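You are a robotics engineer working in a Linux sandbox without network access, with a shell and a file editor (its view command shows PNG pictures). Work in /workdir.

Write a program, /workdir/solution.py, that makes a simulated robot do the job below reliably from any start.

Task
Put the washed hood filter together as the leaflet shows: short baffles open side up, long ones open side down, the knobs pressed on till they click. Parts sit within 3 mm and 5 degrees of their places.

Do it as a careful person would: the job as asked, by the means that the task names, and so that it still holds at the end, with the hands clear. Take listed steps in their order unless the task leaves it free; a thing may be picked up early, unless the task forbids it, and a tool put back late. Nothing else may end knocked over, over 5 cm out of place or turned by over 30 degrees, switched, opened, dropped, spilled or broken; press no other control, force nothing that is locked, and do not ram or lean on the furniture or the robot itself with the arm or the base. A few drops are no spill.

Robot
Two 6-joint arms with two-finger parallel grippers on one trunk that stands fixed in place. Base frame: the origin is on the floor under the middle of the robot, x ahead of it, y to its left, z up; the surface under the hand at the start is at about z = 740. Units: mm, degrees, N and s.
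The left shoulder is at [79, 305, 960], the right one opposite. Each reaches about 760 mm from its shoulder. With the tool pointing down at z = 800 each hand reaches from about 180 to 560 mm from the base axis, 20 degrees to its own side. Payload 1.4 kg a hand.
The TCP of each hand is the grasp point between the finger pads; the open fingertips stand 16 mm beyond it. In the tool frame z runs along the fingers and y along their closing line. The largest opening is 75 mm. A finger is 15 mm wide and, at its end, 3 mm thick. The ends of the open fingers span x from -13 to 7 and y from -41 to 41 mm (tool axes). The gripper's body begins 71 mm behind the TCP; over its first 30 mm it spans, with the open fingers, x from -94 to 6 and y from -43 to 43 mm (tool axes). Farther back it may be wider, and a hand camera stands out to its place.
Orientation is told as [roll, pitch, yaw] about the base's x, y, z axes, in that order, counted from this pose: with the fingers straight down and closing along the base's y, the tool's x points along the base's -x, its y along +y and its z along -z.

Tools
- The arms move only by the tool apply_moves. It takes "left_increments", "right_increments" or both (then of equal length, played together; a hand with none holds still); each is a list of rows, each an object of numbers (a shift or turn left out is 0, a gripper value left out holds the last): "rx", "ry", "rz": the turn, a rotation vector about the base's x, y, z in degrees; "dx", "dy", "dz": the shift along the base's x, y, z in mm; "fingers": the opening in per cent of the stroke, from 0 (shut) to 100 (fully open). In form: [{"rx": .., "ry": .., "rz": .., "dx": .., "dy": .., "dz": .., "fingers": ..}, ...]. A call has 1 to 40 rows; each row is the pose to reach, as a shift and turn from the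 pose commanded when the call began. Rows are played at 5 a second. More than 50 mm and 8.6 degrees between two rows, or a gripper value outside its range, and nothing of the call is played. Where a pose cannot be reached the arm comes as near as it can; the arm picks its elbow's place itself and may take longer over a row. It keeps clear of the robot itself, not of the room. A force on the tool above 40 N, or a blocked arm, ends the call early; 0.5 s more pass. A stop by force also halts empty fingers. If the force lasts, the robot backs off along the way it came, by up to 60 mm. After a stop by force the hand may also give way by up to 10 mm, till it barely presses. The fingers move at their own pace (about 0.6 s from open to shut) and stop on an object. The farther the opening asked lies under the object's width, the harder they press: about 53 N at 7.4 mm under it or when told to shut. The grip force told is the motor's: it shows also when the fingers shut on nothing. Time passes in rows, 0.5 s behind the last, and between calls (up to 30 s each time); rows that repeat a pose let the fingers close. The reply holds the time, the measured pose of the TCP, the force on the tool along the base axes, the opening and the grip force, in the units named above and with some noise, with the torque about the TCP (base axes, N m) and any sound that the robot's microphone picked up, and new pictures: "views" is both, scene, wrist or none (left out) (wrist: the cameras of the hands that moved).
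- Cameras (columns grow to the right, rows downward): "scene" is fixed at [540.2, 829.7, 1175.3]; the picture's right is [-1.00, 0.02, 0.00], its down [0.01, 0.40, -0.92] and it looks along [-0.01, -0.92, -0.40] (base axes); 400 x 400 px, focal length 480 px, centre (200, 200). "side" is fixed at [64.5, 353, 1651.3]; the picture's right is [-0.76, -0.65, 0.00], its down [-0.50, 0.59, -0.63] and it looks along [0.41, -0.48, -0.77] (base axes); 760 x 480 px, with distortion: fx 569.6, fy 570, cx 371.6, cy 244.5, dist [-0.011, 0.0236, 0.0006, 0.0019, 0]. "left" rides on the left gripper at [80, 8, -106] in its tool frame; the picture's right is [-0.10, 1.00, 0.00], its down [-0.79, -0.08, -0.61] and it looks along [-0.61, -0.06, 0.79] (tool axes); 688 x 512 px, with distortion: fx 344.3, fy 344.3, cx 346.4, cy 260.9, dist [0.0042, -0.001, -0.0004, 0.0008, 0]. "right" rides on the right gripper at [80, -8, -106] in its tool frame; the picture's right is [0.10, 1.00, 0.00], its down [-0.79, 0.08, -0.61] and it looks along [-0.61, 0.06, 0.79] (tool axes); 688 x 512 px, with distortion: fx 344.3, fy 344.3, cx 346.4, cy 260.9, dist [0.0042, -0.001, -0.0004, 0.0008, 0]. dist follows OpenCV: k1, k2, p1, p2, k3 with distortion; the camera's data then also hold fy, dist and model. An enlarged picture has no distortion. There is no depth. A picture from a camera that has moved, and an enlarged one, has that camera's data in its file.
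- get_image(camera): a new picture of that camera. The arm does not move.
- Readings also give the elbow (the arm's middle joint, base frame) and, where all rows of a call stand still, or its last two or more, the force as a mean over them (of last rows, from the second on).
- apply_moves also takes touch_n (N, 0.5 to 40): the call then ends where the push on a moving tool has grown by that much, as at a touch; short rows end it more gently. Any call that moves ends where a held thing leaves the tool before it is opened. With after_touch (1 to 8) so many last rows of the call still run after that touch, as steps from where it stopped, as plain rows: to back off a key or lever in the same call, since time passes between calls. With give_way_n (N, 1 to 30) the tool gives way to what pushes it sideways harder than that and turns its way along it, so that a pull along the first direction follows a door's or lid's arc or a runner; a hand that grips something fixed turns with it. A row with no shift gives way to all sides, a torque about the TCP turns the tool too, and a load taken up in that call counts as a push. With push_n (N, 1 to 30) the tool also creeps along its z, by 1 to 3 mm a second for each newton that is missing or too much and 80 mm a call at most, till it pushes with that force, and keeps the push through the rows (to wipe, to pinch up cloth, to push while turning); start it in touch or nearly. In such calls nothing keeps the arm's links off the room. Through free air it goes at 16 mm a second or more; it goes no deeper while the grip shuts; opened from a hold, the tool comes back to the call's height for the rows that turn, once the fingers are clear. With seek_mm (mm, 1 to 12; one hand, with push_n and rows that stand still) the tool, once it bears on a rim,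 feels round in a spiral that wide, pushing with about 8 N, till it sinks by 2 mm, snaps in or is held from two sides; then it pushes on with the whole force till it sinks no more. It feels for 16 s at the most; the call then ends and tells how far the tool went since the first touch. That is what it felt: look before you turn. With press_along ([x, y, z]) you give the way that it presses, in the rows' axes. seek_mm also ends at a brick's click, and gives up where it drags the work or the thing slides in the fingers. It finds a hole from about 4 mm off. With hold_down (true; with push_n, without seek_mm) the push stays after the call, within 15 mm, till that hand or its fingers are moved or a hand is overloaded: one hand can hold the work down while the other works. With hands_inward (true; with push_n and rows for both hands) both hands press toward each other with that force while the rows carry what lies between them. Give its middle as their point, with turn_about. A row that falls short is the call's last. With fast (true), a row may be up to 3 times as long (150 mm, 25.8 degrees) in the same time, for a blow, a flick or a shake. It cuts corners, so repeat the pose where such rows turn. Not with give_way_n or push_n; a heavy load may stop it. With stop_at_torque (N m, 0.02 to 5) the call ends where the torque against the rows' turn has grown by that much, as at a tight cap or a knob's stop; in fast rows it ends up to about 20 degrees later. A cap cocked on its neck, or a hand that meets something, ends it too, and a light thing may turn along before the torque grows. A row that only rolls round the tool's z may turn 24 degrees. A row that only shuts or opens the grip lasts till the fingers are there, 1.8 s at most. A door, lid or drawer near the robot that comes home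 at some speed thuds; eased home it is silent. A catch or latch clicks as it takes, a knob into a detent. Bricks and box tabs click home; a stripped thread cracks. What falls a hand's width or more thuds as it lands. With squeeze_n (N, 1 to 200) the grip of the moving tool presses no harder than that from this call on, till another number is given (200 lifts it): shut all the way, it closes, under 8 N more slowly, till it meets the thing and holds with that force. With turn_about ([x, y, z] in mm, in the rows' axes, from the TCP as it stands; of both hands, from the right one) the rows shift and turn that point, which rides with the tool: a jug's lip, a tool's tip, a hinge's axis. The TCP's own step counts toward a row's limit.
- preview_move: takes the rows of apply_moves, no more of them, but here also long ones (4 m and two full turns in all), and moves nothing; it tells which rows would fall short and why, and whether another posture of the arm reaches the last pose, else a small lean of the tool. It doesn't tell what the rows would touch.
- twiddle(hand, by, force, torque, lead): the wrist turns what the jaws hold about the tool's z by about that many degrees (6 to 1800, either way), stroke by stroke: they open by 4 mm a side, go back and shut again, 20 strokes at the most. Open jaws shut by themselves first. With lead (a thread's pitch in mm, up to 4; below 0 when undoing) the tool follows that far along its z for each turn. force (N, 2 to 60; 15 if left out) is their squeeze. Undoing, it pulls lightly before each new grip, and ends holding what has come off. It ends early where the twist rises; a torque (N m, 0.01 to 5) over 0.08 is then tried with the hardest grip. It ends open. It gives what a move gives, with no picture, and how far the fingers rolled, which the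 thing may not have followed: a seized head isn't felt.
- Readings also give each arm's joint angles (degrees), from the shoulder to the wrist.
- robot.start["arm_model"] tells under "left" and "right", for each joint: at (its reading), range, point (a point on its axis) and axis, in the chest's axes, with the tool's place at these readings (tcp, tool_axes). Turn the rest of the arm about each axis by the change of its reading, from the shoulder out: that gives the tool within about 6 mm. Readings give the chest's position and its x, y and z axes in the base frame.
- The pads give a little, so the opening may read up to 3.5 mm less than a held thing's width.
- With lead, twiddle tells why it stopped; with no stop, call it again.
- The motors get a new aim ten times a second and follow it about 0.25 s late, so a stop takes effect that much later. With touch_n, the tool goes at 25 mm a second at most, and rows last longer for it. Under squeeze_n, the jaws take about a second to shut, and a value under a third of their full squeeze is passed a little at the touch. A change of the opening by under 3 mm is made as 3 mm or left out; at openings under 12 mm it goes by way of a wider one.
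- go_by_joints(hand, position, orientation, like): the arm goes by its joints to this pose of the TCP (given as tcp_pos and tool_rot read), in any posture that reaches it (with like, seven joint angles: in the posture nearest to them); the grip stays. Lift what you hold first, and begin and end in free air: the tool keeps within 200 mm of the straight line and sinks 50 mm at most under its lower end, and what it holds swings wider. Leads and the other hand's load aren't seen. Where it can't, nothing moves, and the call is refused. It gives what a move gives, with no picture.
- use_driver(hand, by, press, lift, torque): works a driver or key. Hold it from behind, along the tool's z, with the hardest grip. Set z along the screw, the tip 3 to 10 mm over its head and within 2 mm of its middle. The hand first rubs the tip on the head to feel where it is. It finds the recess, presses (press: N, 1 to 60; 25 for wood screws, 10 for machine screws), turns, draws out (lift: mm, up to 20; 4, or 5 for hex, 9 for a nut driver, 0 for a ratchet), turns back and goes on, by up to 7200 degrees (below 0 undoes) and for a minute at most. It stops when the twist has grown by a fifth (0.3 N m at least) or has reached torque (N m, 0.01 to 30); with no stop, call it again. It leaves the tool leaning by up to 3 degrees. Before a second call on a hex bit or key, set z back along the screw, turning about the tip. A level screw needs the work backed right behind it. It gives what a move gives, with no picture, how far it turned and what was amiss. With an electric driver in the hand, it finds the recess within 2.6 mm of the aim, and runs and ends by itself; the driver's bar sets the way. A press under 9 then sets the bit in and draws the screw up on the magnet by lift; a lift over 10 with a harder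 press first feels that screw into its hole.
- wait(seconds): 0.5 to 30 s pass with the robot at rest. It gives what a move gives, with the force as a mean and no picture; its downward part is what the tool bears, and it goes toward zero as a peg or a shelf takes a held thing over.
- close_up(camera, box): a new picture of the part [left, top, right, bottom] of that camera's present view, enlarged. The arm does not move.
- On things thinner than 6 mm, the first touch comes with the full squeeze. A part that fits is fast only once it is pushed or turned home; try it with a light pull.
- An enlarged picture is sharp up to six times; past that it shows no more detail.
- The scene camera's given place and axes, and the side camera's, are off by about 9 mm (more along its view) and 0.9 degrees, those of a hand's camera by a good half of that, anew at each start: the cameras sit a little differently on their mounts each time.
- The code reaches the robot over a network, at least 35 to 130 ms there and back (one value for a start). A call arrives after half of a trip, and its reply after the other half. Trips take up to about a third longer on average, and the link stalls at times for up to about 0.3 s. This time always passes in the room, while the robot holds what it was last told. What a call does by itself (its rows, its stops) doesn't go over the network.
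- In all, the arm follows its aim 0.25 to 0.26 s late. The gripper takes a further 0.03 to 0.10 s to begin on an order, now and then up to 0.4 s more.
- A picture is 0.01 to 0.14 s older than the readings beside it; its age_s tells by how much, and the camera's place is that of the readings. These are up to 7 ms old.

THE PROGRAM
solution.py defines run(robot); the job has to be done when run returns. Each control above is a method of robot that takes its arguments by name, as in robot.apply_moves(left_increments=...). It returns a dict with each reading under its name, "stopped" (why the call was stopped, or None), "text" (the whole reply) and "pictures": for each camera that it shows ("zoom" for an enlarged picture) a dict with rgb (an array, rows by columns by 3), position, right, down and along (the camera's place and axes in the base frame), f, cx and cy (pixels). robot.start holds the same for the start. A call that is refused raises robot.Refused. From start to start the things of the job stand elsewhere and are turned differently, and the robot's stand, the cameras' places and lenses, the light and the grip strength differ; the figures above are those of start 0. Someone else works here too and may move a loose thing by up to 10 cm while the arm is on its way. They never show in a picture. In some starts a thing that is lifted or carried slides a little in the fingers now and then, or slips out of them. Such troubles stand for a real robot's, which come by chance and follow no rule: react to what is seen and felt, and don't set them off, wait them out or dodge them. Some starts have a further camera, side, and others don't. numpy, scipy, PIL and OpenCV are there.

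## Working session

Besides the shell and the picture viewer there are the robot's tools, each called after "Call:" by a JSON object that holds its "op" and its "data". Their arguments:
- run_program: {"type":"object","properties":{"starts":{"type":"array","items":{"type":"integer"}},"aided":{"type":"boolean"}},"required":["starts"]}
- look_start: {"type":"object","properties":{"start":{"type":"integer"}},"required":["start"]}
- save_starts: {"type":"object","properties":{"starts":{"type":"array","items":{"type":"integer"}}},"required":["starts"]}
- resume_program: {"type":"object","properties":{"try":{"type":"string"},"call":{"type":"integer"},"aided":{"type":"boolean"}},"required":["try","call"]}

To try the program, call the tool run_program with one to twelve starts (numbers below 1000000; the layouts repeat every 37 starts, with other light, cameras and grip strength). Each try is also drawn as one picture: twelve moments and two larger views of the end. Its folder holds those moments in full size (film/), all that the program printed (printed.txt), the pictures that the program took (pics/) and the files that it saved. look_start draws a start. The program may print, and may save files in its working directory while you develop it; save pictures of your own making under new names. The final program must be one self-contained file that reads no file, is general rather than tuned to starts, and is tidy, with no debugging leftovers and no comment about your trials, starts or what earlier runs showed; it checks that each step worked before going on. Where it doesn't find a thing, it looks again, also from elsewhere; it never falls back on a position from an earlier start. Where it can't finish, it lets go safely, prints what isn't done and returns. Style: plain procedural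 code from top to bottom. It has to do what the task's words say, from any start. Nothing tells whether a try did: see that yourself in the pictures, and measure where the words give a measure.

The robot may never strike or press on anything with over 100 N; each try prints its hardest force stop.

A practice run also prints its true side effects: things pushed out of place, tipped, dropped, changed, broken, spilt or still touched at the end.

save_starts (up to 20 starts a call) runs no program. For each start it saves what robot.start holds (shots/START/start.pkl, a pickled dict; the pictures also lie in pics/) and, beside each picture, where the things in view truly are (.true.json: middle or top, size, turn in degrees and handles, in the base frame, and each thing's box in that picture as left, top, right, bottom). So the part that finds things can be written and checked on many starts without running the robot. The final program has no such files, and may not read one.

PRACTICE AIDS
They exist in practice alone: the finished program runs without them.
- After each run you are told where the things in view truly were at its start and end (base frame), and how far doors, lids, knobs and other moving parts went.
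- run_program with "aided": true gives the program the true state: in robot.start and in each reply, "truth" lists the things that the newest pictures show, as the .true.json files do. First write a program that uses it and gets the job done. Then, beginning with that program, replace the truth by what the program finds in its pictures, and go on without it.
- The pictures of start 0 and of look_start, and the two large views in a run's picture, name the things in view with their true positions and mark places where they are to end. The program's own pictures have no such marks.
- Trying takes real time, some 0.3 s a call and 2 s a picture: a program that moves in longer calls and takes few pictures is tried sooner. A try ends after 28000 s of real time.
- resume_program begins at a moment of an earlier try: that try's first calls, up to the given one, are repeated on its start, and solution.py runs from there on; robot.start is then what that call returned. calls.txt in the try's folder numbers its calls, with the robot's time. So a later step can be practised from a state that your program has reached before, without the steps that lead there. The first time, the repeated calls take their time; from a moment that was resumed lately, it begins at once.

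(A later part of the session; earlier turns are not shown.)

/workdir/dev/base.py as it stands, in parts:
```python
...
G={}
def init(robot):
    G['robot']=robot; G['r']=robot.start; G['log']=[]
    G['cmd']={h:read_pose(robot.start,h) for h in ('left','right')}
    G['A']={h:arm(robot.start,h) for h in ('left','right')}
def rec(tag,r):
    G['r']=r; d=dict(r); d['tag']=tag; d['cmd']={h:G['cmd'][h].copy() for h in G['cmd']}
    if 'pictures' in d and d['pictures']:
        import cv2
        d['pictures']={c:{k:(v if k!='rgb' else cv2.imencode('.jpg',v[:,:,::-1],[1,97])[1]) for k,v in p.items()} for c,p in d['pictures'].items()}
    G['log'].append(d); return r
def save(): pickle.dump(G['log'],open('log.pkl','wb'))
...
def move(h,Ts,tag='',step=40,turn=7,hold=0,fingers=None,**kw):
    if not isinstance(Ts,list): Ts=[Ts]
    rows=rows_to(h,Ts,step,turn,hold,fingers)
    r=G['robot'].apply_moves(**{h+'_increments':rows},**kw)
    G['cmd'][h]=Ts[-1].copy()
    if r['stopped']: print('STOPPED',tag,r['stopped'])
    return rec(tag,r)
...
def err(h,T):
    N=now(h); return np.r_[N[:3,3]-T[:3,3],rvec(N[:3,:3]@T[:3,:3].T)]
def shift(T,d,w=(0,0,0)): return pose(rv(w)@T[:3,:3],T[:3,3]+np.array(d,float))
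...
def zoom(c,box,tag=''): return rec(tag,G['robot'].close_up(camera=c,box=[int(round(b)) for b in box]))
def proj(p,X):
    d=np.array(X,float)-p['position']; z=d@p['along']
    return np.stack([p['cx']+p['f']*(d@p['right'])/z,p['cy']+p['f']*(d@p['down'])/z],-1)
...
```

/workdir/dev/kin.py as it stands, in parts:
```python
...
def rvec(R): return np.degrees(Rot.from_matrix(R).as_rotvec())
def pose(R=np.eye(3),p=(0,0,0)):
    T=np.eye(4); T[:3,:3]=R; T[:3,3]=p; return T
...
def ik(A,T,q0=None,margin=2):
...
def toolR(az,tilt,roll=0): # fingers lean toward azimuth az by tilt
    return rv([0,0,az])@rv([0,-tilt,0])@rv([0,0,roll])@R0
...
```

Call:
{"op": "run_program", "data": {"starts": [0]}}

```text
start 0: the program crashed; ended at 81 s after 84 calls; force stops 0; side effects: none; picture: runs/003_start0/film.png
truly, at the start (base frame, mm): filter frame middle [577.0, -62.0, 763.0], turned -90.0 degrees; short baffle middle [380.0, 278.0, 750.0], turned 2.0 degrees; short baffle middle [443.0, 284.0, 750.0], turned 0.0 degrees; short baffle middle [506.0, 281.0, 750.0], turned 2.0 degrees; short baffle middle [569.0, 287.0, 750.0], turned 0.0 degrees; short baffle middle [632.0, 284.0, 750.0], turned 2.0 degrees; long baffle middle [448.0, -390.0, 750.0], turned -13.0 degrees; long baffle middle [510.0, -400.0, 750.0], turned -11.0 degrees; long baffle middle [571.0, -417.0, 750.0], turned -13.0 degrees; long baffle middle [634.0, -426.0, 750.0], turned -11.0 degrees; clamp bar middle [356.0, -54.0, 762.0], turned -85.0 degrees; clamp bar middle [404.0, -50.0, 762.0], turned -85.0 degrees; black snap knob middle [404.0, -296.0, 754.0], turned -102.0 degrees; black snap knob middle [392.0, -349.0, 754.0], turned -102.0 degrees; black snap knob middle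 [381.0, -402.0, 754.0], turned -102.0 degrees; black snap knob middle [370.0, -454.0, 754.0], turned -102.0 degrees
truly, at the end (base frame, mm): filter frame middle [577.0, -62.0, 763.0], turned -90.0 degrees; short baffle middle [380.0, 278.0, 750.0], turned 2.0 degrees; short baffle middle [443.0, 284.0, 750.0], turned 0.0 degrees; short baffle middle [506.0, 281.0, 750.0], turned 2.0 degrees; short baffle middle [569.0, 287.0, 750.0], turned 0.0 degrees; short baffle middle [632.0, 284.0, 750.0], turned 2.0 degrees; long baffle middle [448.0, -390.0, 750.0], turned -13.0 degrees; long baffle middle [510.0, -400.0, 750.0], turned -11.0 degrees; long baffle middle [571.0, -417.0, 750.0], turned -13.0 degrees; long baffle middle [634.0, -426.0, 750.0], turned -11.0 degrees; clamp bar middle [356.0, -54.0, 762.0], turned -85.0 degrees; clamp bar middle [404.0, -50.0, 762.0], turned -85.0 degrees; black snap knob middle [404.0, -296.0, 754.0], turned -102.0 degrees; black snap knob middle [392.0, -349.0, 754.0], turned -102.0 degrees; black snap knob middle [381.0, -402.0, 754.0], turned -102.0 degrees; black snap knob middle [370.0, -454.0, 754.0], turned -102.0 degrees
 [-10.2  -22.4    8.3   -0.09  -0.2    0.35] [-0.9, -1.0, -1.1]
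2 [0. 0. 4.] [-10.2  -22.5    8.4   -0.09  -0.2    0.35] [2.1, 0.4, -1.0]
2 [0. 0. 5.] [-11.1  -22.7    8.4   -0.17  -0.     0.3 ] [-7.2, -5.4, -1.4]
2 [0. 0. 6.] [-11.7  -23.     8.8   -0.26   0.1    0.35] [-0.4, -0.8, -0.6]
2 [0. 0. 5.] [-11.7  -23.1    8.7   -0.26   0.1    0.35] [0.1, -0.5, -0.2]
2 [0. 0. 4.] [-11.7  -23.1    8.7   -0.26   0.1    0.35] [0.2, -2.3, 0.5]
2 [0. 0. 3.] [-11.7  -22.6    8.9   -0.26   0.1    0.25] [2.5, 0.5, 0.1]
2 [0. 0. 2.] [-11.6  -22.3    8.7   -0.17  -0.     0.3 ] [0.4, 0.1, 0.2]
2 [0. 0. 1.] [-11.2  -21.8    8.2   -0.17  -0.1    0.3 ] [1.3, 0.5, 0.3]
2 [0. 0. 0.] [-11.1  -21.9    8.1   -0.17  -0.1    0.3 ] [-1.5, -1.8, 0.1]
2 [ 0.  0. -1.] [-10.1 -21.9   8.5   0.   -0.3   0.3] [0.3, -0.4, 0.9]
2 [ 0.  0. -2.] [ -9.9 -21.8   8.3   0.   -0.4   0.3] [-0.8, 0.0, 0.9]
2 [ 0.  0. -3.] [ -9.8  -21.5    7.7    0.09  -0.5    0.35] [0.5, -0.8, -0.1]
2 [ 0.  0. -4.] [ -9.9  -21.4    7.3    0.09  -0.5    0.35] [0.4, 0.0, 0.9]
2 [ 0.  0. -5.] [ -9.8  -21.2    6.4    0.09  -0.5    0.35] [-0.2, -0.3, 1.6]
2 [ 0.  0. -6.] [ -9.6  -21.     5.7    0.09  -0.5    0.35] [-0.2, -1.0, 0.7]
2 [ 0.  0. -5.] [ -9.6  -21.     5.7    0.09  -0.5    0.35] [0.2, -0.7, 0.2]
2 [ 0.  0. -4.] [ -9.6  -20.9    5.7    0.09  -0.5    0.35] [-0.5, -1.2, 1.1]
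2 [ 0.  0. -3.] [ -9.6  -20.9    5.8    0.09  -0.5    0.35] [-1.8, -1.4, 0.5]
2 [ 0.  0. -2.] [ -9.5  -21.2    5.8    0.09  -0.5    0.35] [0.2, -0.5, 0.5]
2 [ 0.  0. -1.] [-10.  -21.    5.3   0.   -0.3   0.3] [-1.1, -0.8, 0.0]
2 [0. 0. 0.] [-10.  -21.1   5.7   0.   -0.3   0.3] [-0.9, -0.7, -0.6]
118.28449583053589
Traceback (most recent call last):
  File "solution.py", line 21, in run
    p=robot.start['pictures'][c]; u=proj(p,(now(h)@[0,0,-80,1])[:3]); w=110 if c=='side' else 70
                                            ~~~^^^
  File "/workdir/dev/base.py", line 36, in now
    def now(h): return read_pose(G['r'],h)
                       ~~~~~~~~~^^^^^^^^^^
  File "/workdir/dev/kin.py", line 9, in read_pose
    def read_pose(r,h): return pose(Rot.from_euler('xyz',r[h+'_tool_rot'],degrees=True).as_matrix()@R0, r[h+'_tcp_pos'])
                                                         ~^^^^^^^^^^^^^^^
KeyError: 'right_tool_rot'
```

```bash
cd /workdir; ls runs/003_start0; head -100 runs/003_start0/printed.txt | cut -c1-200
```

```text
calls.txt
film
film.png
pics
printed.txt
solution.py
/workdir/runs/003_start0
0 0 0 [420, -200, 950] (array([13.9 , 33.07, 68.62, 78.31, 90.  , 13.9 ]), np.float64(0.016532503569798615))
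  err [-1.9 -0.9  0.5  0.2  0.   0.2] [-7.3, -2.8, -2.4] [13.8, 32.5, 0.0, 69.5, 78.0, 89.8, 13.6] 1.4 3.461991310119629
0 0 0 [480, -80, 900] (array([25.36, 64.25, 24.  , 84.87, 90.  , 25.37]), np.float64(77.4568699801294))
  err [-13.5 -20.4  11.3   0.3   0.1   0.2] [2.8, 1.1, 1.0] [23.8, 59.2, 0.0, 31.7, 89.1, 89.6, 23.6] 2.9 6.94144344329834
0 20 0 [520, -62, 880] (array([28.17, 52.43, 51.14, 58.64, 99.29, 26.71]), np.float64(0.0004774384072922842))
  err [-15.1  -23.5   -1.4   -0.29   1.2    0.3 ] [-4.7, -3.6, -1.5] [26.5, 46.3, 0.0, 62.4, 54.4, 98.4, 24.9] 4.1 9.909860610961914
0 30 0 [560, -62, 850] (array([ 27.62,  52.79,  59.58,  40.54, 103.4 ,  24.38]), np.float64(0.0003816897108615985))
  err [-11.   -18.    12.2    0.69  -0.6    0.  ] [-6.5, -1.3, -0.2] [26.2, 46.3, 0.0, 68.8, 36.8, 102.4, 23.3] 5.1 12.608586549758911
0 35 0 [560, -140, 830] (array([ 19.96,  42.22,  85.43,  18.99, 101.29,  16.57]), np.float64(0.00020497920105576502))
  err [ -9.8  -19.3    5.    -0.25  -0.    -0.17] [0.9, 1.4, 1.7] [18.2, 38.6, 0.0, 90.5, 17.3, 100.6, 15.1] 6.3 15.817641258239746
0 35 0 [540, 10, 830] (array([ 36.39,  56.1 ,  59.38,  35.1 , 109.89,  31.12]), np.float64(2.8886722935564722e-05))
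  err [-12.7  -20.6    9.2    0.25  -0.2    0.37] [2.9, 2.1, -0.5] [35.3, 49.0, 0.0, 70.6, 30.3, 109.1, 29.8] 7.8 19.58629012107849
30 35 0 [560, -62, 880] (array([24.91, 44.28, 70.18, 30.64, 87.08, -4.17]), np.float64(5.384255762225787e-05))
  err [-11.7  -21.2    2.4   -0.1    0.17  -0.2 ] [7.9, 3.4, 0.0] [23.2, 39.7, 0.0, 77.5, 28.3, 86.3, -5.4] 9.6 23.9568133354187
30 30 -90 [560, -62, 880] (array([19.37, 42.19, 77.01, 31.22, 84.71, 80.77]), np.float64(9.188883095045617e-05))
  err [-10.8  -19.9    3.8   -0.4   -0.11   0.2 ] [9.1, 1.6, -0.2] [17.6, 38.3, 0.0, 82.6, 29.8, 84.1, 78.8] 12.8 29.211544513702393
30 30 60 [560, -62, 880] (array([ 29.32,  44.09,  71.23,  34.68,  89.66, -60.59]), np.float64(2.143240673877017e-05))
  err [-10.2  -21.3    4.3   -0.01   0.55  -0.09] [0.4, 0.9, -1.7] [27.6, 39.7, 0.0, 77.6, 33.2, 88.6, -61.9] 17.9 36.36916780471802
0 30 0 [540, -62, 830] (array([ 28.69,  49.26,  70.67,  33.21, 103.89,  25.36]), np.float64(0.00041068623110831706))
  err [-10.9  -18.9    8.8    0.09  -0.4    0.75] [-3.0, -0.8, -0.3] [27.3, 43.9, 0.0, 78.5, 30.0, 103.0, 23.3] 21.1 42.481385946273804
t: 21.1
left_tcp_pos: [309.3, 377.6, 960.9]
left_tool_rot: [0.8, 0.1, 0.1]
left_wrist_force: [-0.9, 0.8, 0.3]
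left_moment: [-0.02, -0.02, -0.03]
left_width: 75.1
left_gripper_force: 0.1
left_joint angles: [-14.4, 6.8, 0.0, 101.7, 71.3, 90.7, -14.3]
left_elbow: [110.0, 312.8, 1222.1]
right_tcp_pos: [529.1, -80.9, 838.8]
right_tool_rot: [0.1, -30.4, 0.7]
right_wrist_force: [-3.0, -0.8, -0.3]
right_moment: [0.01, -0.02, 0.08]
right_width: 75.1
right_gripper_force: 0.2
right_joint angles: [27.3, 43.9, 0.0, 78.5, 30.0, 103.0, 23.3]
right_elbow: [240.1, -207.0, 1150.2]
right joints allow a turn about the tool's z of: [90.0, -140.0]
chest position: [0.2, 0.1, 960.2]
chest axes: [[1.0, 0.0, 0.0], [0.0, 1.0, 0.0], [0.0, 0.0, 1.0]]
  err [-10.8  -19.     8.9    0.09  -0.4    0.75] [-2.1, -1.5, 0.1]
0 [1. 0. 0.] [-10.8  -19.     8.9    0.09  -0.4    0.75] [-1.9, -1.1, 0.1]
0 [2. 0. 0.] [ -9.6  -20.1    8.9    0.09  -0.3    0.65] [-3.3, -1.5, -0.5]
0 [3. 0. 0.] [ -8.9  -19.6    8.7    0.09  -0.4    0.65] [-8.3, -4.3, 0.2]
0 [4. 0. 0.] [ -7.4  -19.7    8.8    0.17  -0.5    0.6 ] [-7.3, -3.7, -1.0]
0 [5. 0. 0.] [ -6.6  -20.3    9.     0.17  -0.5    0.5 ] [-3.1, -1.0, 0.0]
0 [6. 0. 0.] [ -4.7  -19.5    8.6    0.17  -0.5    0.4 ] [-2.1, -2.3, 0.7]
0 [5. 0. 0.] [ -5.1  -19.3    8.7    0.17  -0.5    0.5 ] [1.2, 0.4, 0.6]
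0 [4. 0. 0.] [ -5.2  -19.7    8.4    0.17  -0.5    0.5 ] [1.7, 1.5, 1.0]
0 [3. 0. 0.] [ -7.8  -20.9    5.8   -0.09  -0.1    0.45] [1.9, 1.9, -0.6]
0 [2. 0. 0.] [ -9.8  -19.9    4.7   -0.17   0.1    0.6 ] [-5.1, -2.4, 0.0]
0 [1. 0. 0.] [-10.   -21.3    4.5   -0.09   0.1    0.45] [2.7, 1.8, -0.5]
0 [0. 0. 0.] [-11.   -21.8    3.3   -0.17   0.2    0.5 ] [2.2, 1.3, -0.4]
0 [-1.  0.  0.] [-11.6  -21.8    4.2   -0.17   0.2    0.5 ] [1.9, 1.5, -0.7]
0 [-2.  0.  0.] [-12.7  -21.4    4.4   -0.09   0.1    0.55] [3.1, 1.6, -0.6]
0 [-3.  0.  0.] [-13.8  -22.3    4.8   -0.17   0.2    0.5 ] [4.4, 1.1, 0.2]
0 [-4.  0.  0.] [-14.4  -22.2    4.2   -0.17   0.3    0.4 ] [2.4, 0.5, -0.9]
0 [-5.  0.  0.] [-16.   -22.2    3.9   -0.09   0.3    0.45] [2.9, 1.0, 0.0]
0 [-6.  0.  0.] [-16.6  -22.5    4.3   -0.09   0.3    0.45] [2.9, 0.6, -0.3]
0 [-5.  0.  0.] [-16.6  -22.1    4.6   -0.09   0.2    0.45] [-1.9, -1.6, -2.9]
0 [-4.  0.  0.] [-16.6  -22.3    4.3   -0.09   0.3    0.45] [-0.2, -0.2, -1.1]
0 [-3.  0.  0.] [-13.8  -21.     7.3    0.09  -0.2    0.35] [-3.5, -1.5, 0.2]
0 [-2.  0.  0.] [-12.6  -21.     8.5    0.17  -0.3    0.3 ] [-2.8, -1.4, 0.0]
0 [-1.  0.  0.] [-12.   -20.8    8.8    0.26  -0.4    0.35] [-2.0, -1.5, -0.1]
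0 [0. 0. 0.] [-10.6  -20.3    9.3    0.26  -0.5    0.35] [-3.3, -1.4, 0.0]
1 [0. 1. 0.] [-10.8  -20.     9.3    0.26  -0.5    0.35] [-1.8, -0.9, 0.2]
1 [0. 2. 0.] [ -9.7  -19.     9.     0.26  -0.5    0.35] [-2.7, -2.5, 0.3]
1 [0. 3. 0.] [ -9.3  -18.3    8.8    0.26  -0.5    0.35] [-1.4, -1.5, -0.4]
1 [0. 4. 0.] [-10.2  -16.9    9.1    0.26  -0.4    0.45] [-2.7, -1.5, 0.0]
1 [0. 5. 0.] [ -9.5  -16.7    8.6    0.26  -0.5    0.35] [-2.4, -2.2, 0.4]
1 [0. 6. 0.] [ -9.6  -15.5    8.7    0.26  -0.5    0.35] [-7.8, -3.5, -0.1]
1 [0. 5. 0.] [ -8.8  -16.6    8.6    0.26  -0.5    0.25] [-7.5, -3.2, -0.6]
1 [0. 4. 0.] [ -9.1  -15.7    8.8    0.26  -0.5    0.35] [-0.4, 0.7, -1.3]
1 [0. 3. 0.] [ -9.1  -16.3    8.5    0.26  -0.5    0.25] [1.4, 1.1, -0.2]
1 [0. 2. 0.] [ -9.7  -17.1    7.7    0.17  -0.4    0.2 ] [0.8, 0.9, 0.7]
1 [0. 1. 0.] [-10.9  -18.5    5.9    0.09  -0.2    0.25] [2.5, 2.1, 0.8]
1 [0. 0. 0.] [-10.7  -18.9    5.7    0.09  -0.1    0.25] [1.5, 1.5, -0.5]
1 [ 0. -1.  0.] [-11.2 -20.3   5.4   0.   -0.1   0.2] [8.0, 4.4, -0.8]
1 [ 0. -2.  0.] [-11.4  -20.9    4.8   -0.09  -0.     0.15] [2.0, 0.8, -0.7]
1 [ 0. -3.  0.] [-11.4  -23.2    4.8   -0.17  -0.     0.1 ] [1.6, 1.2, 0.1]
1 [ 0. -4.  0.] [-11.3  -24.     4.9   -0.17  -0.     0.1 ] [1.3, 1.3, 0.0]
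1 [ 0. -5.  0.] [-10.6  -25.1    5.3   -0.26  -0.     0.05] [1.8, 1.8, -1.2]
1 [ 0. -6.  0.] [-10.4  -26.     5.4   -0.26  -0.     0.05] [3.1, 1.3, -0.9]
1 [ 0. -5.  0.] [-11.4  -26.2    4.1   -0.26   0.1    0.15] [1.7, 1.7, -0.2]
1 [ 0. -4.  0.] [-11.8  -25.5    4.5   -0.26   0.1    0.15] [3.5, 0.7, 0.0]
1 [ 0. -3.  0.] [-12.   -25.     4.3   -0.26   0.1    0.25] [0.5, 0.2, -0.6]
1 [ 0. -2.  0.] [-11.9  -25.1    4.3   -0.26   0.1    0.25] [0.4, -0.8, -0.4]
1 [ 0. -1.  0.] [-11.7  -24.     4.8   -0.26  -0.     0.25] [-1.3, -1.5, -0.1]
1 [0. 0. 0.] [-10.9  -23.3    5.7   -0.17  -0.1    0.3 ] [-7.0, -4.2, 0.0]
2 [0. 0. 1.] [-11.1  -23.     6.1   -0.17  -0.1    0.3 ] [-1.4, -0.9, -0.3]
2 [0. 0. 2.] [-10.3  -22.4    7.7   -0.09  -0.2    0.35] [0.3, 0.6, 0.0]
2 [0. 0. 3.] [-10.2  -22.4    8.3   -0.09  -0.2    0.35] [-0.9, -1.0, -1.1]
2 [0. 0. 4.] [-10.2  -22.5    8.4   -0.09  -0.2    0.35] [2.1, 0.4, -1.0]
2 [0. 0. 5.] [-11.1  -22.7    8.4   -0.17  -0.     0.3 ] [-7.2, -5.4, -1.4]
2 [0. 0. 6.] [-11.7  -23.     8.8   -0.26   0.1    0.35] [-0.4, -0.8, -0.6]
2 [0. 0. 5.] [-11.7  -23.1    8.7   -0.26   0.1    0.35] [0.1, -0.5, -0.2]
2 [0. 0. 4.] [-11.7  -23.1    8.7   -0.26   0.1    0.35] [0.2, -2.3, 0.5]
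2 [0. 0. 3.] [-11.7  -22.6    8.9   -0.26   0.1    0.25] [2.5, 0.5, 0.1]
2 [0. 0. 2.] [-11.6  -22.3    8.7   -0.17  -0.     0.3 ] [0.4, 0.1, 0.2]
```

View /workdir/runs/003_start0/film.png

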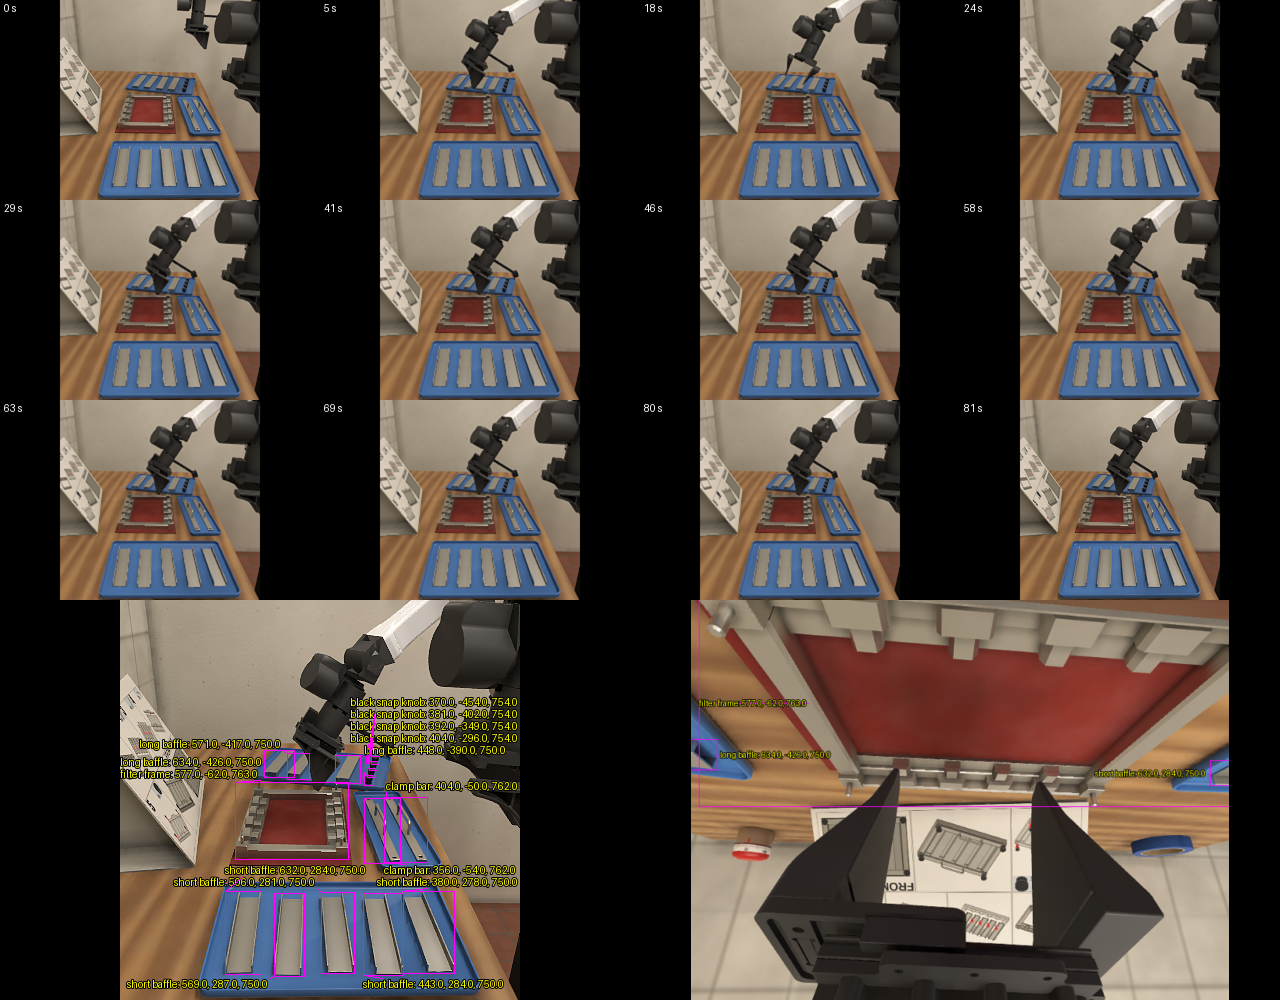

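```bash
cd /workdir/runs/003_start0/pics; ls; python3 -c "
import cv2,numpy as np
a=[cv2.imread(f'{i:03d}_right.png') for i in (2,3,4,5,8,9)]
cv2.imwrite('/workdir/dev/m.png',np.vstack([np.hstack(a[:3]),np.hstack(a[3:])]))
"
```

```text
000_left.json
000_left.png
000_right.json
000_right.png
000_scene.json
000_scene.png
000_side.json
000_side.png
001_right.json
001_right.png
002_right.json
002_right.png
003_right.json
003_right.png
004_right.json
004_right.png
006_right.json
006_right.png
007_right.json
007_right.png
008_right.json
008_right.png
009_right.json
009_right.png
011_right.json
011_right.png
013_right.json
013_right.png
098_zoom.json
098_zoom.png[ WARN:0@0.039] global loadsave.cpp:275 findDecoder imread_('005_right.png'): can't open/read file: check file path/integrity
Traceback (most recent call last):
  File "<string>", line 4, in <module>
    cv2.imwrite('/workdir/dev/m.png',np.vstack([np.hstack(a[:3]),np.hstack(a[3:])]))
                                                                 ~~~~~~~~~^^^^^^^
ValueError: all the input arrays must have same number of dimensions, but the array at index 0 has 1 dimension(s) and the array at index 1 has 3 dimension(s)
```

View /workdir/dev/m.png

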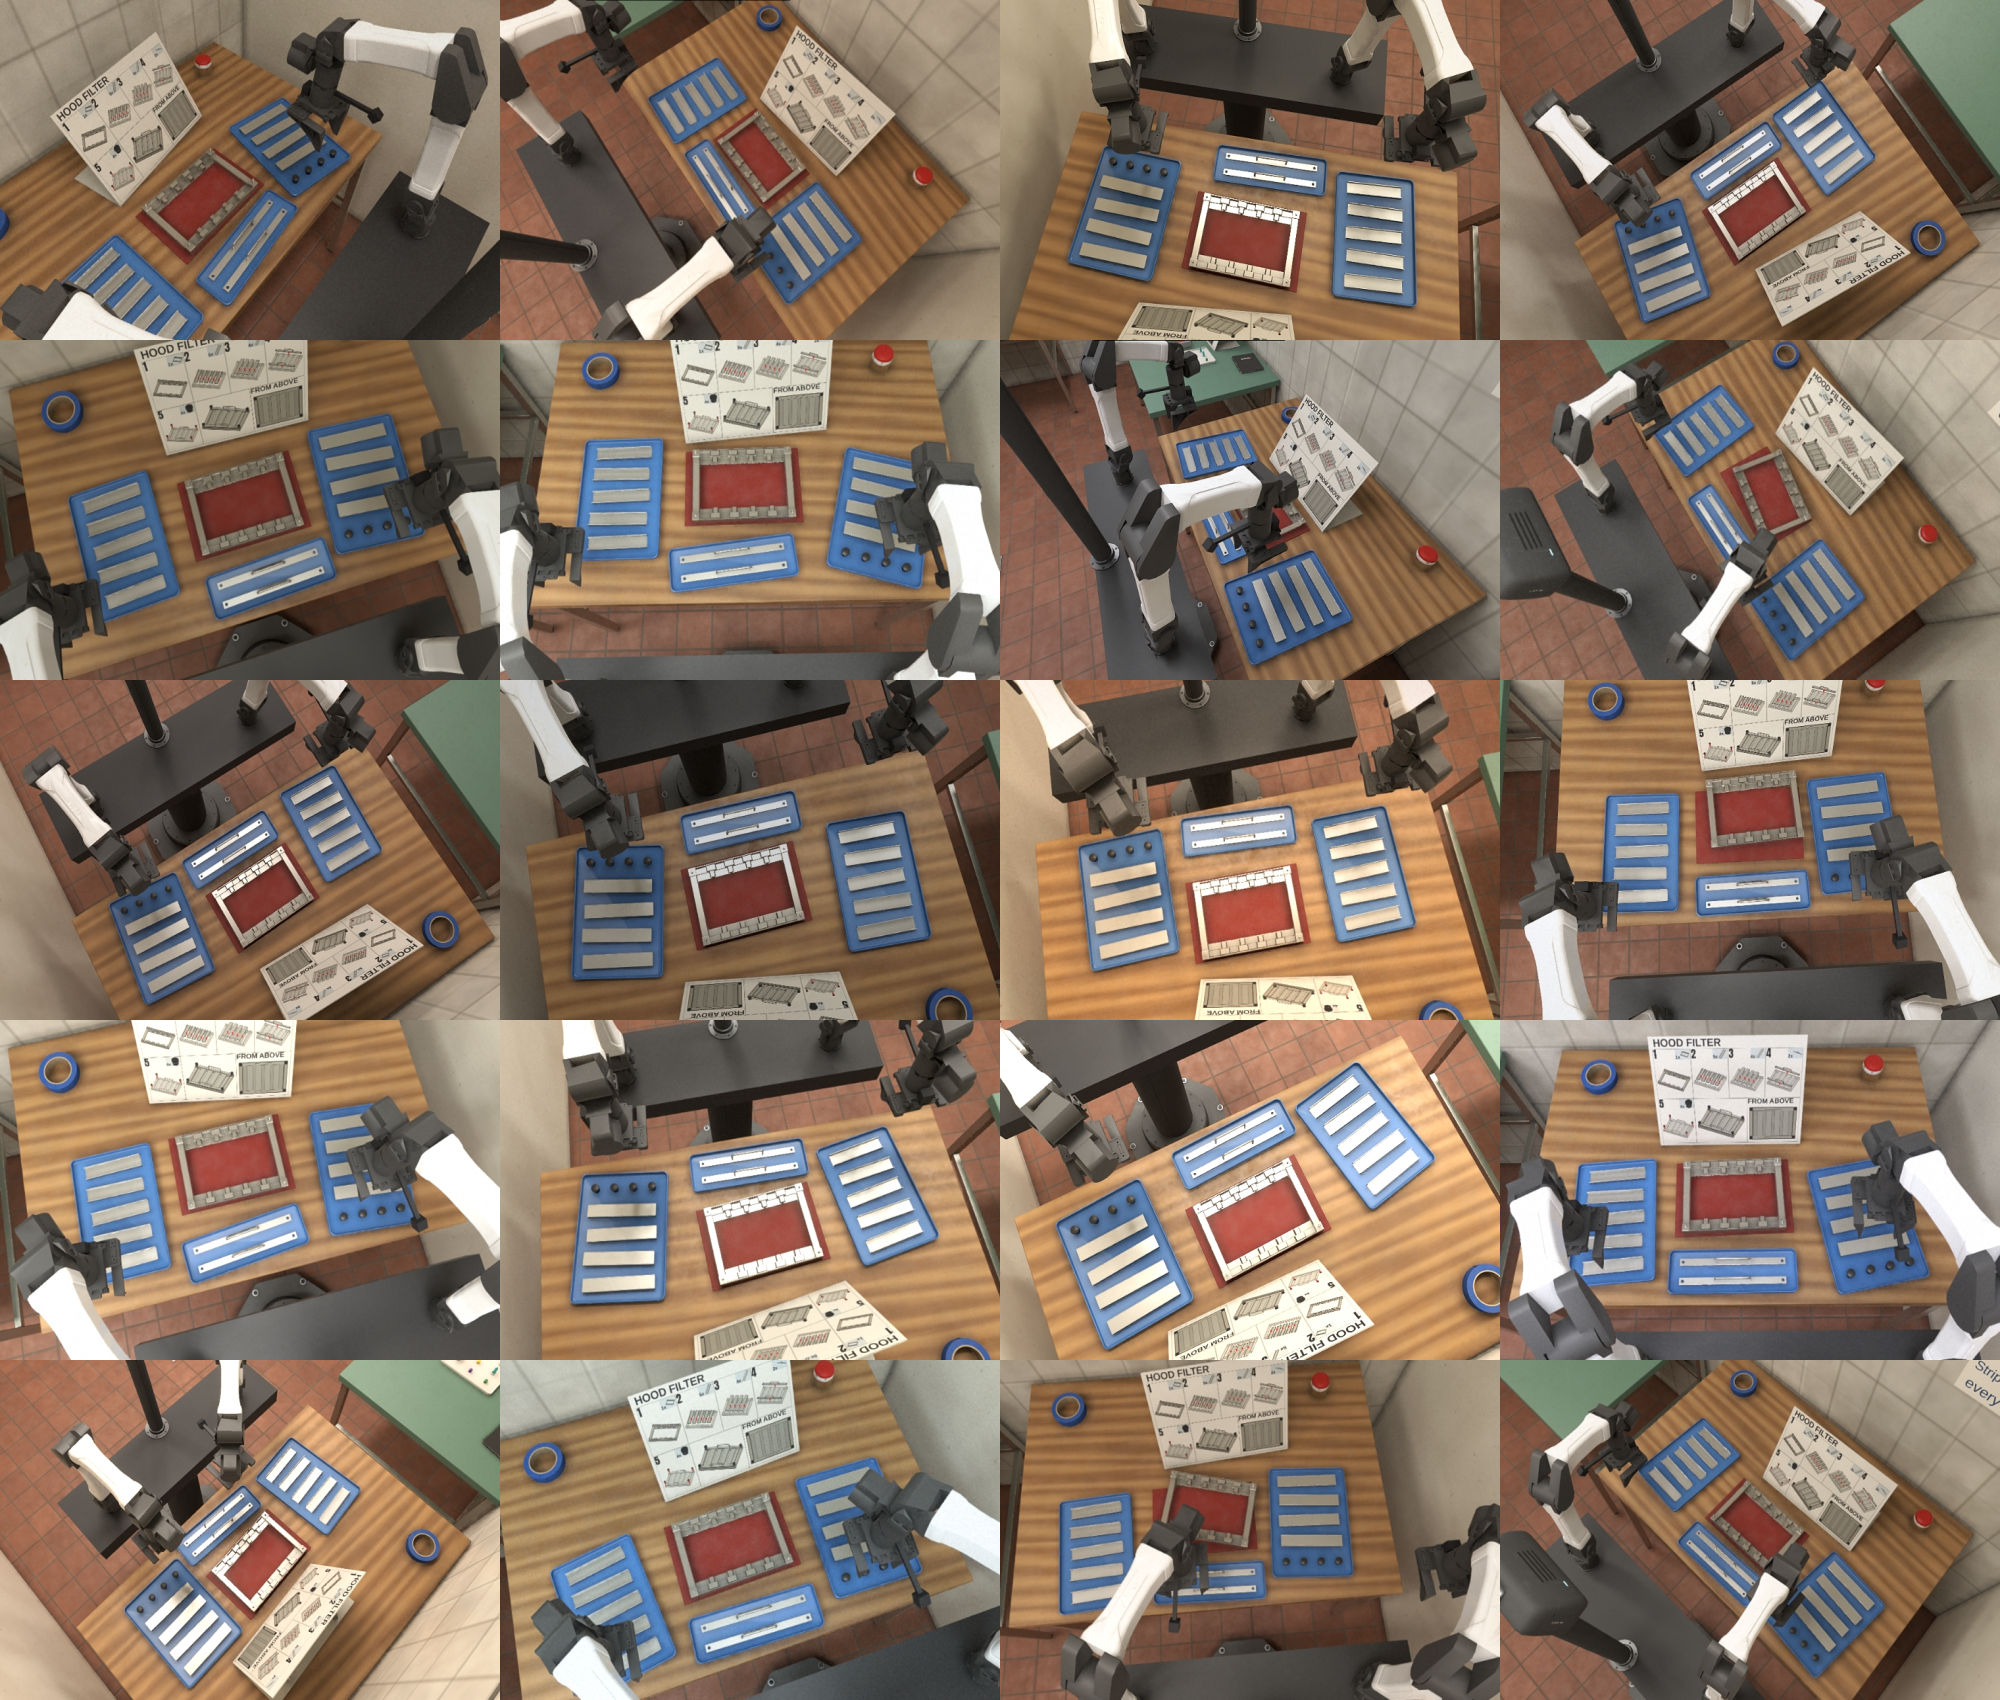

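```bash
cd /workdir/runs/003_start0/pics; python3 -c "
import cv2,numpy as np
a=[cv2.imread(f'{i:03d}_right.png') for i in (2,3,4,6,9,11)]
cv2.imwrite('/workdir/dev/m3.png',np.vstack([np.hstack(a[:3]),np.hstack(a[3:])]))
"
```

```text
(no output)
```

View /workdir/dev/m3.png

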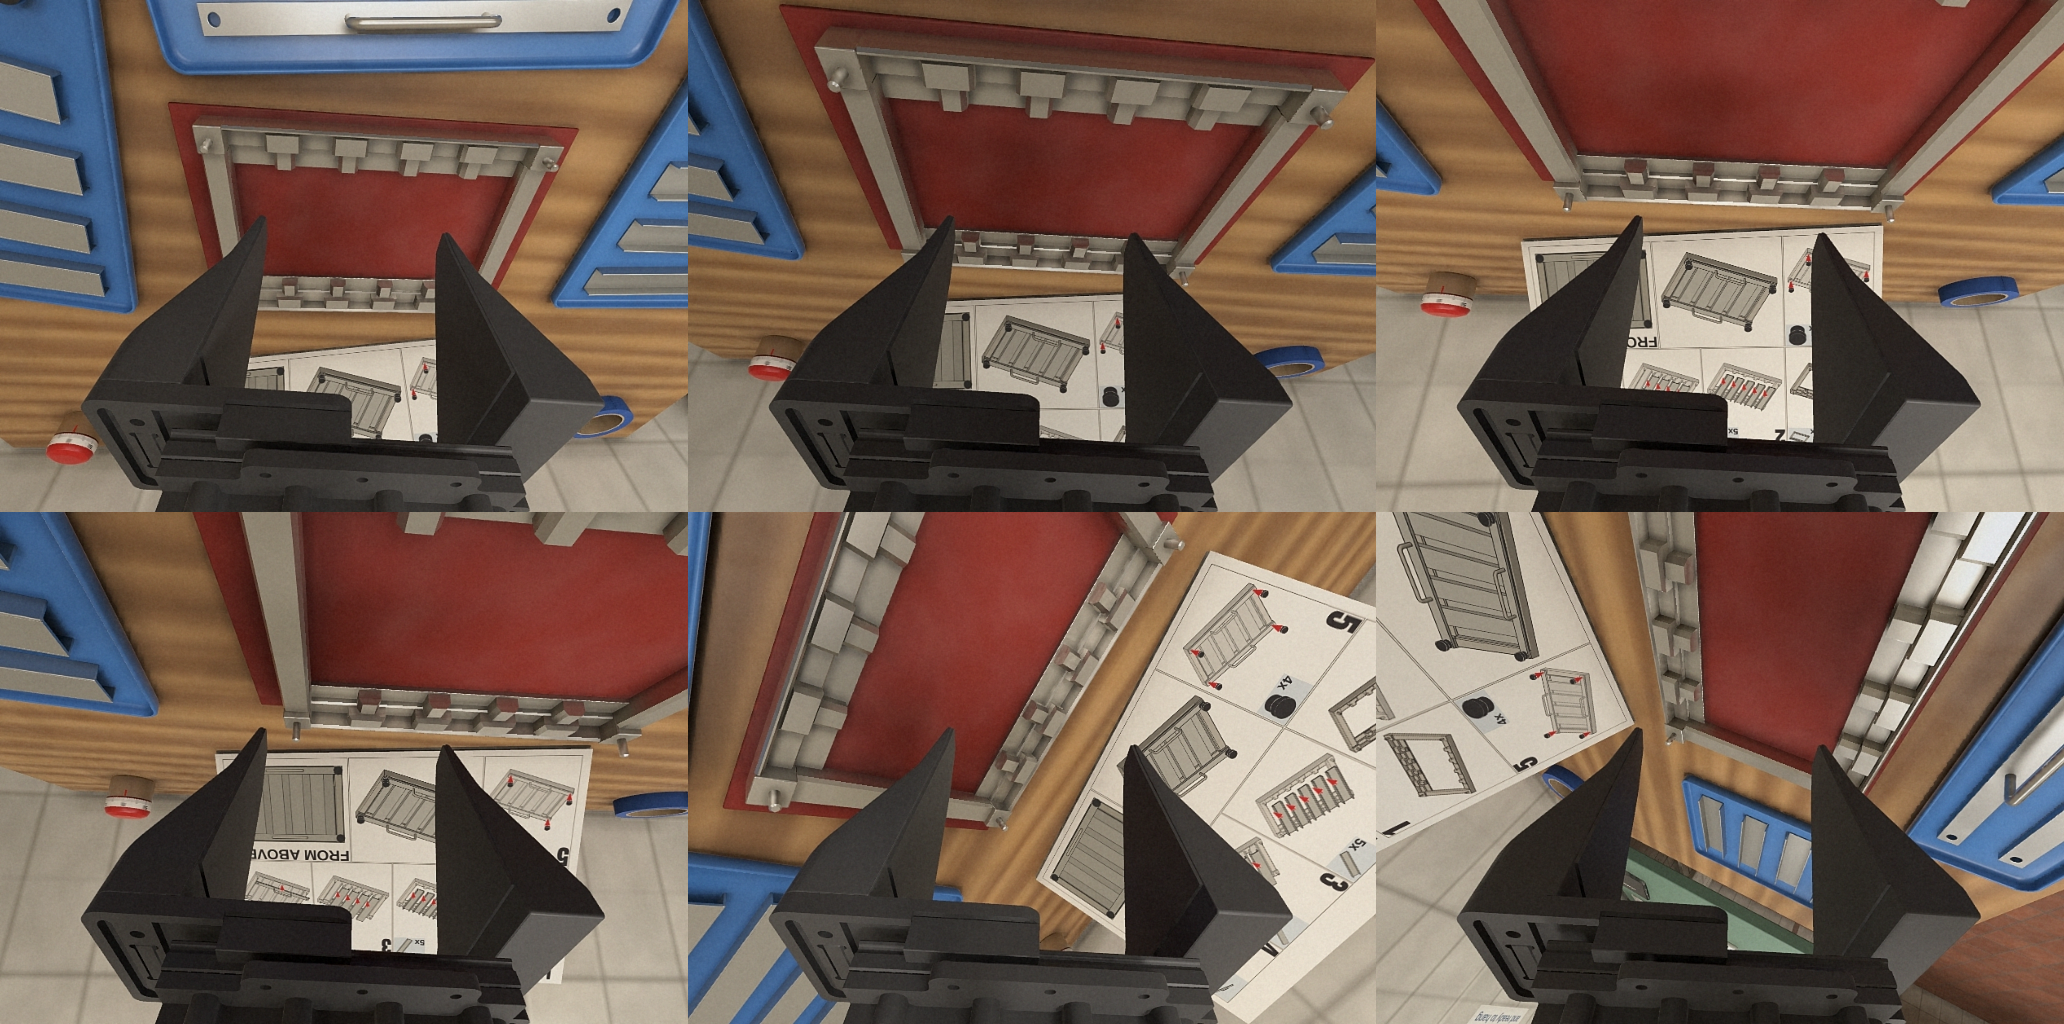

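View /workdir/runs/003_start0/pics/098_zoom.png

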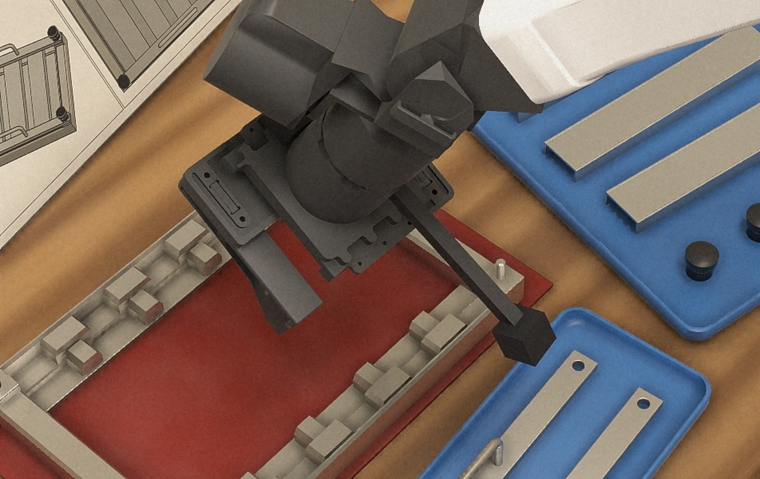

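```bash
cd /workdir; python3 - <<'E'
s=open('dev/base.py').read()
s=s.replace("    G['r']=r; d=dict(r)","    if 'left_tcp_pos' in r: G['r']=r\n    d=dict(G['r']); d['pictures']={}; d.update(r)")
open('dev/base.py','w').write(s)
E
cat > solution.py <<'E'
import sys; sys.path.insert(0,'/workdir/dev')
from base import *
def run(robot):
    init(robot); rec('start',robot.start)
    F=[t for t in robot.start['truth'] if t['name']=='filter frame'][0]; c=np.array(F['centre'])
    rng=np.random.default_rng(int(c[0])); t0=time.time()
    for h,sg in (('left',1),('right',-1)):
        home=pose(toolR(0,10),[330,sg*330,930])
        move(h,home,'home',views='wrist')
    for h,sg in (('left',1),('right',-1)):
        n=0
        while n<12:
            az=rng.uniform(-50,50); t=rng.uniform(0,35); ro=rng.choice([0,0,0,rng.uniform(-70,70)])
            R=toolR(az,t,ro); aim=R@np.array([-.3,0,.95])
            cam=c+[rng.uniform(-30,30),rng.uniform(-50,50),0]-aim*rng.uniform(150,300)
            p=cam-R@[80,0,-106]
            if p[2]<830 or cam[2]<840 or sg*p[1]<-60 or p[0]>c[0]+10: continue
            T=pose(R,p); q,e=ik(G['A'][h],T,margin=8)
            if e>.5 or q[2]<25: continue
            C=G['cmd'][h]; ok=True
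            for s in np.linspace(0,1,8):
                q2,e=ik(G['A'][h],shift(C,s*(p-C[:3,3]),s*rvec(R@C[:3,:3].T)),q,margin=4); ok&=e<.5
            if not ok: continue
            r=move(h,T,'look',views='wrist',hold=1); print(h,q,'err',err(h,T),r[h+'_wrist_force'],r['t'],time.time()-t0)
            if n%4==0:
                u=proj(r['pictures'][h],c+[rng.choice([-80,80]),rng.choice([-90,90]),0]); u=np.clip(u,[115,86],[573,426])
                zoom(h,[u[0]-115,u[1]-86,u[0]+115,u[1]+86],'zoom'+h)
            n+=1
        move(h,pose(toolR(0,10),[330,sg*330,930]),'home',views='wrist')
    save()
E
```

```text
(no output)
```

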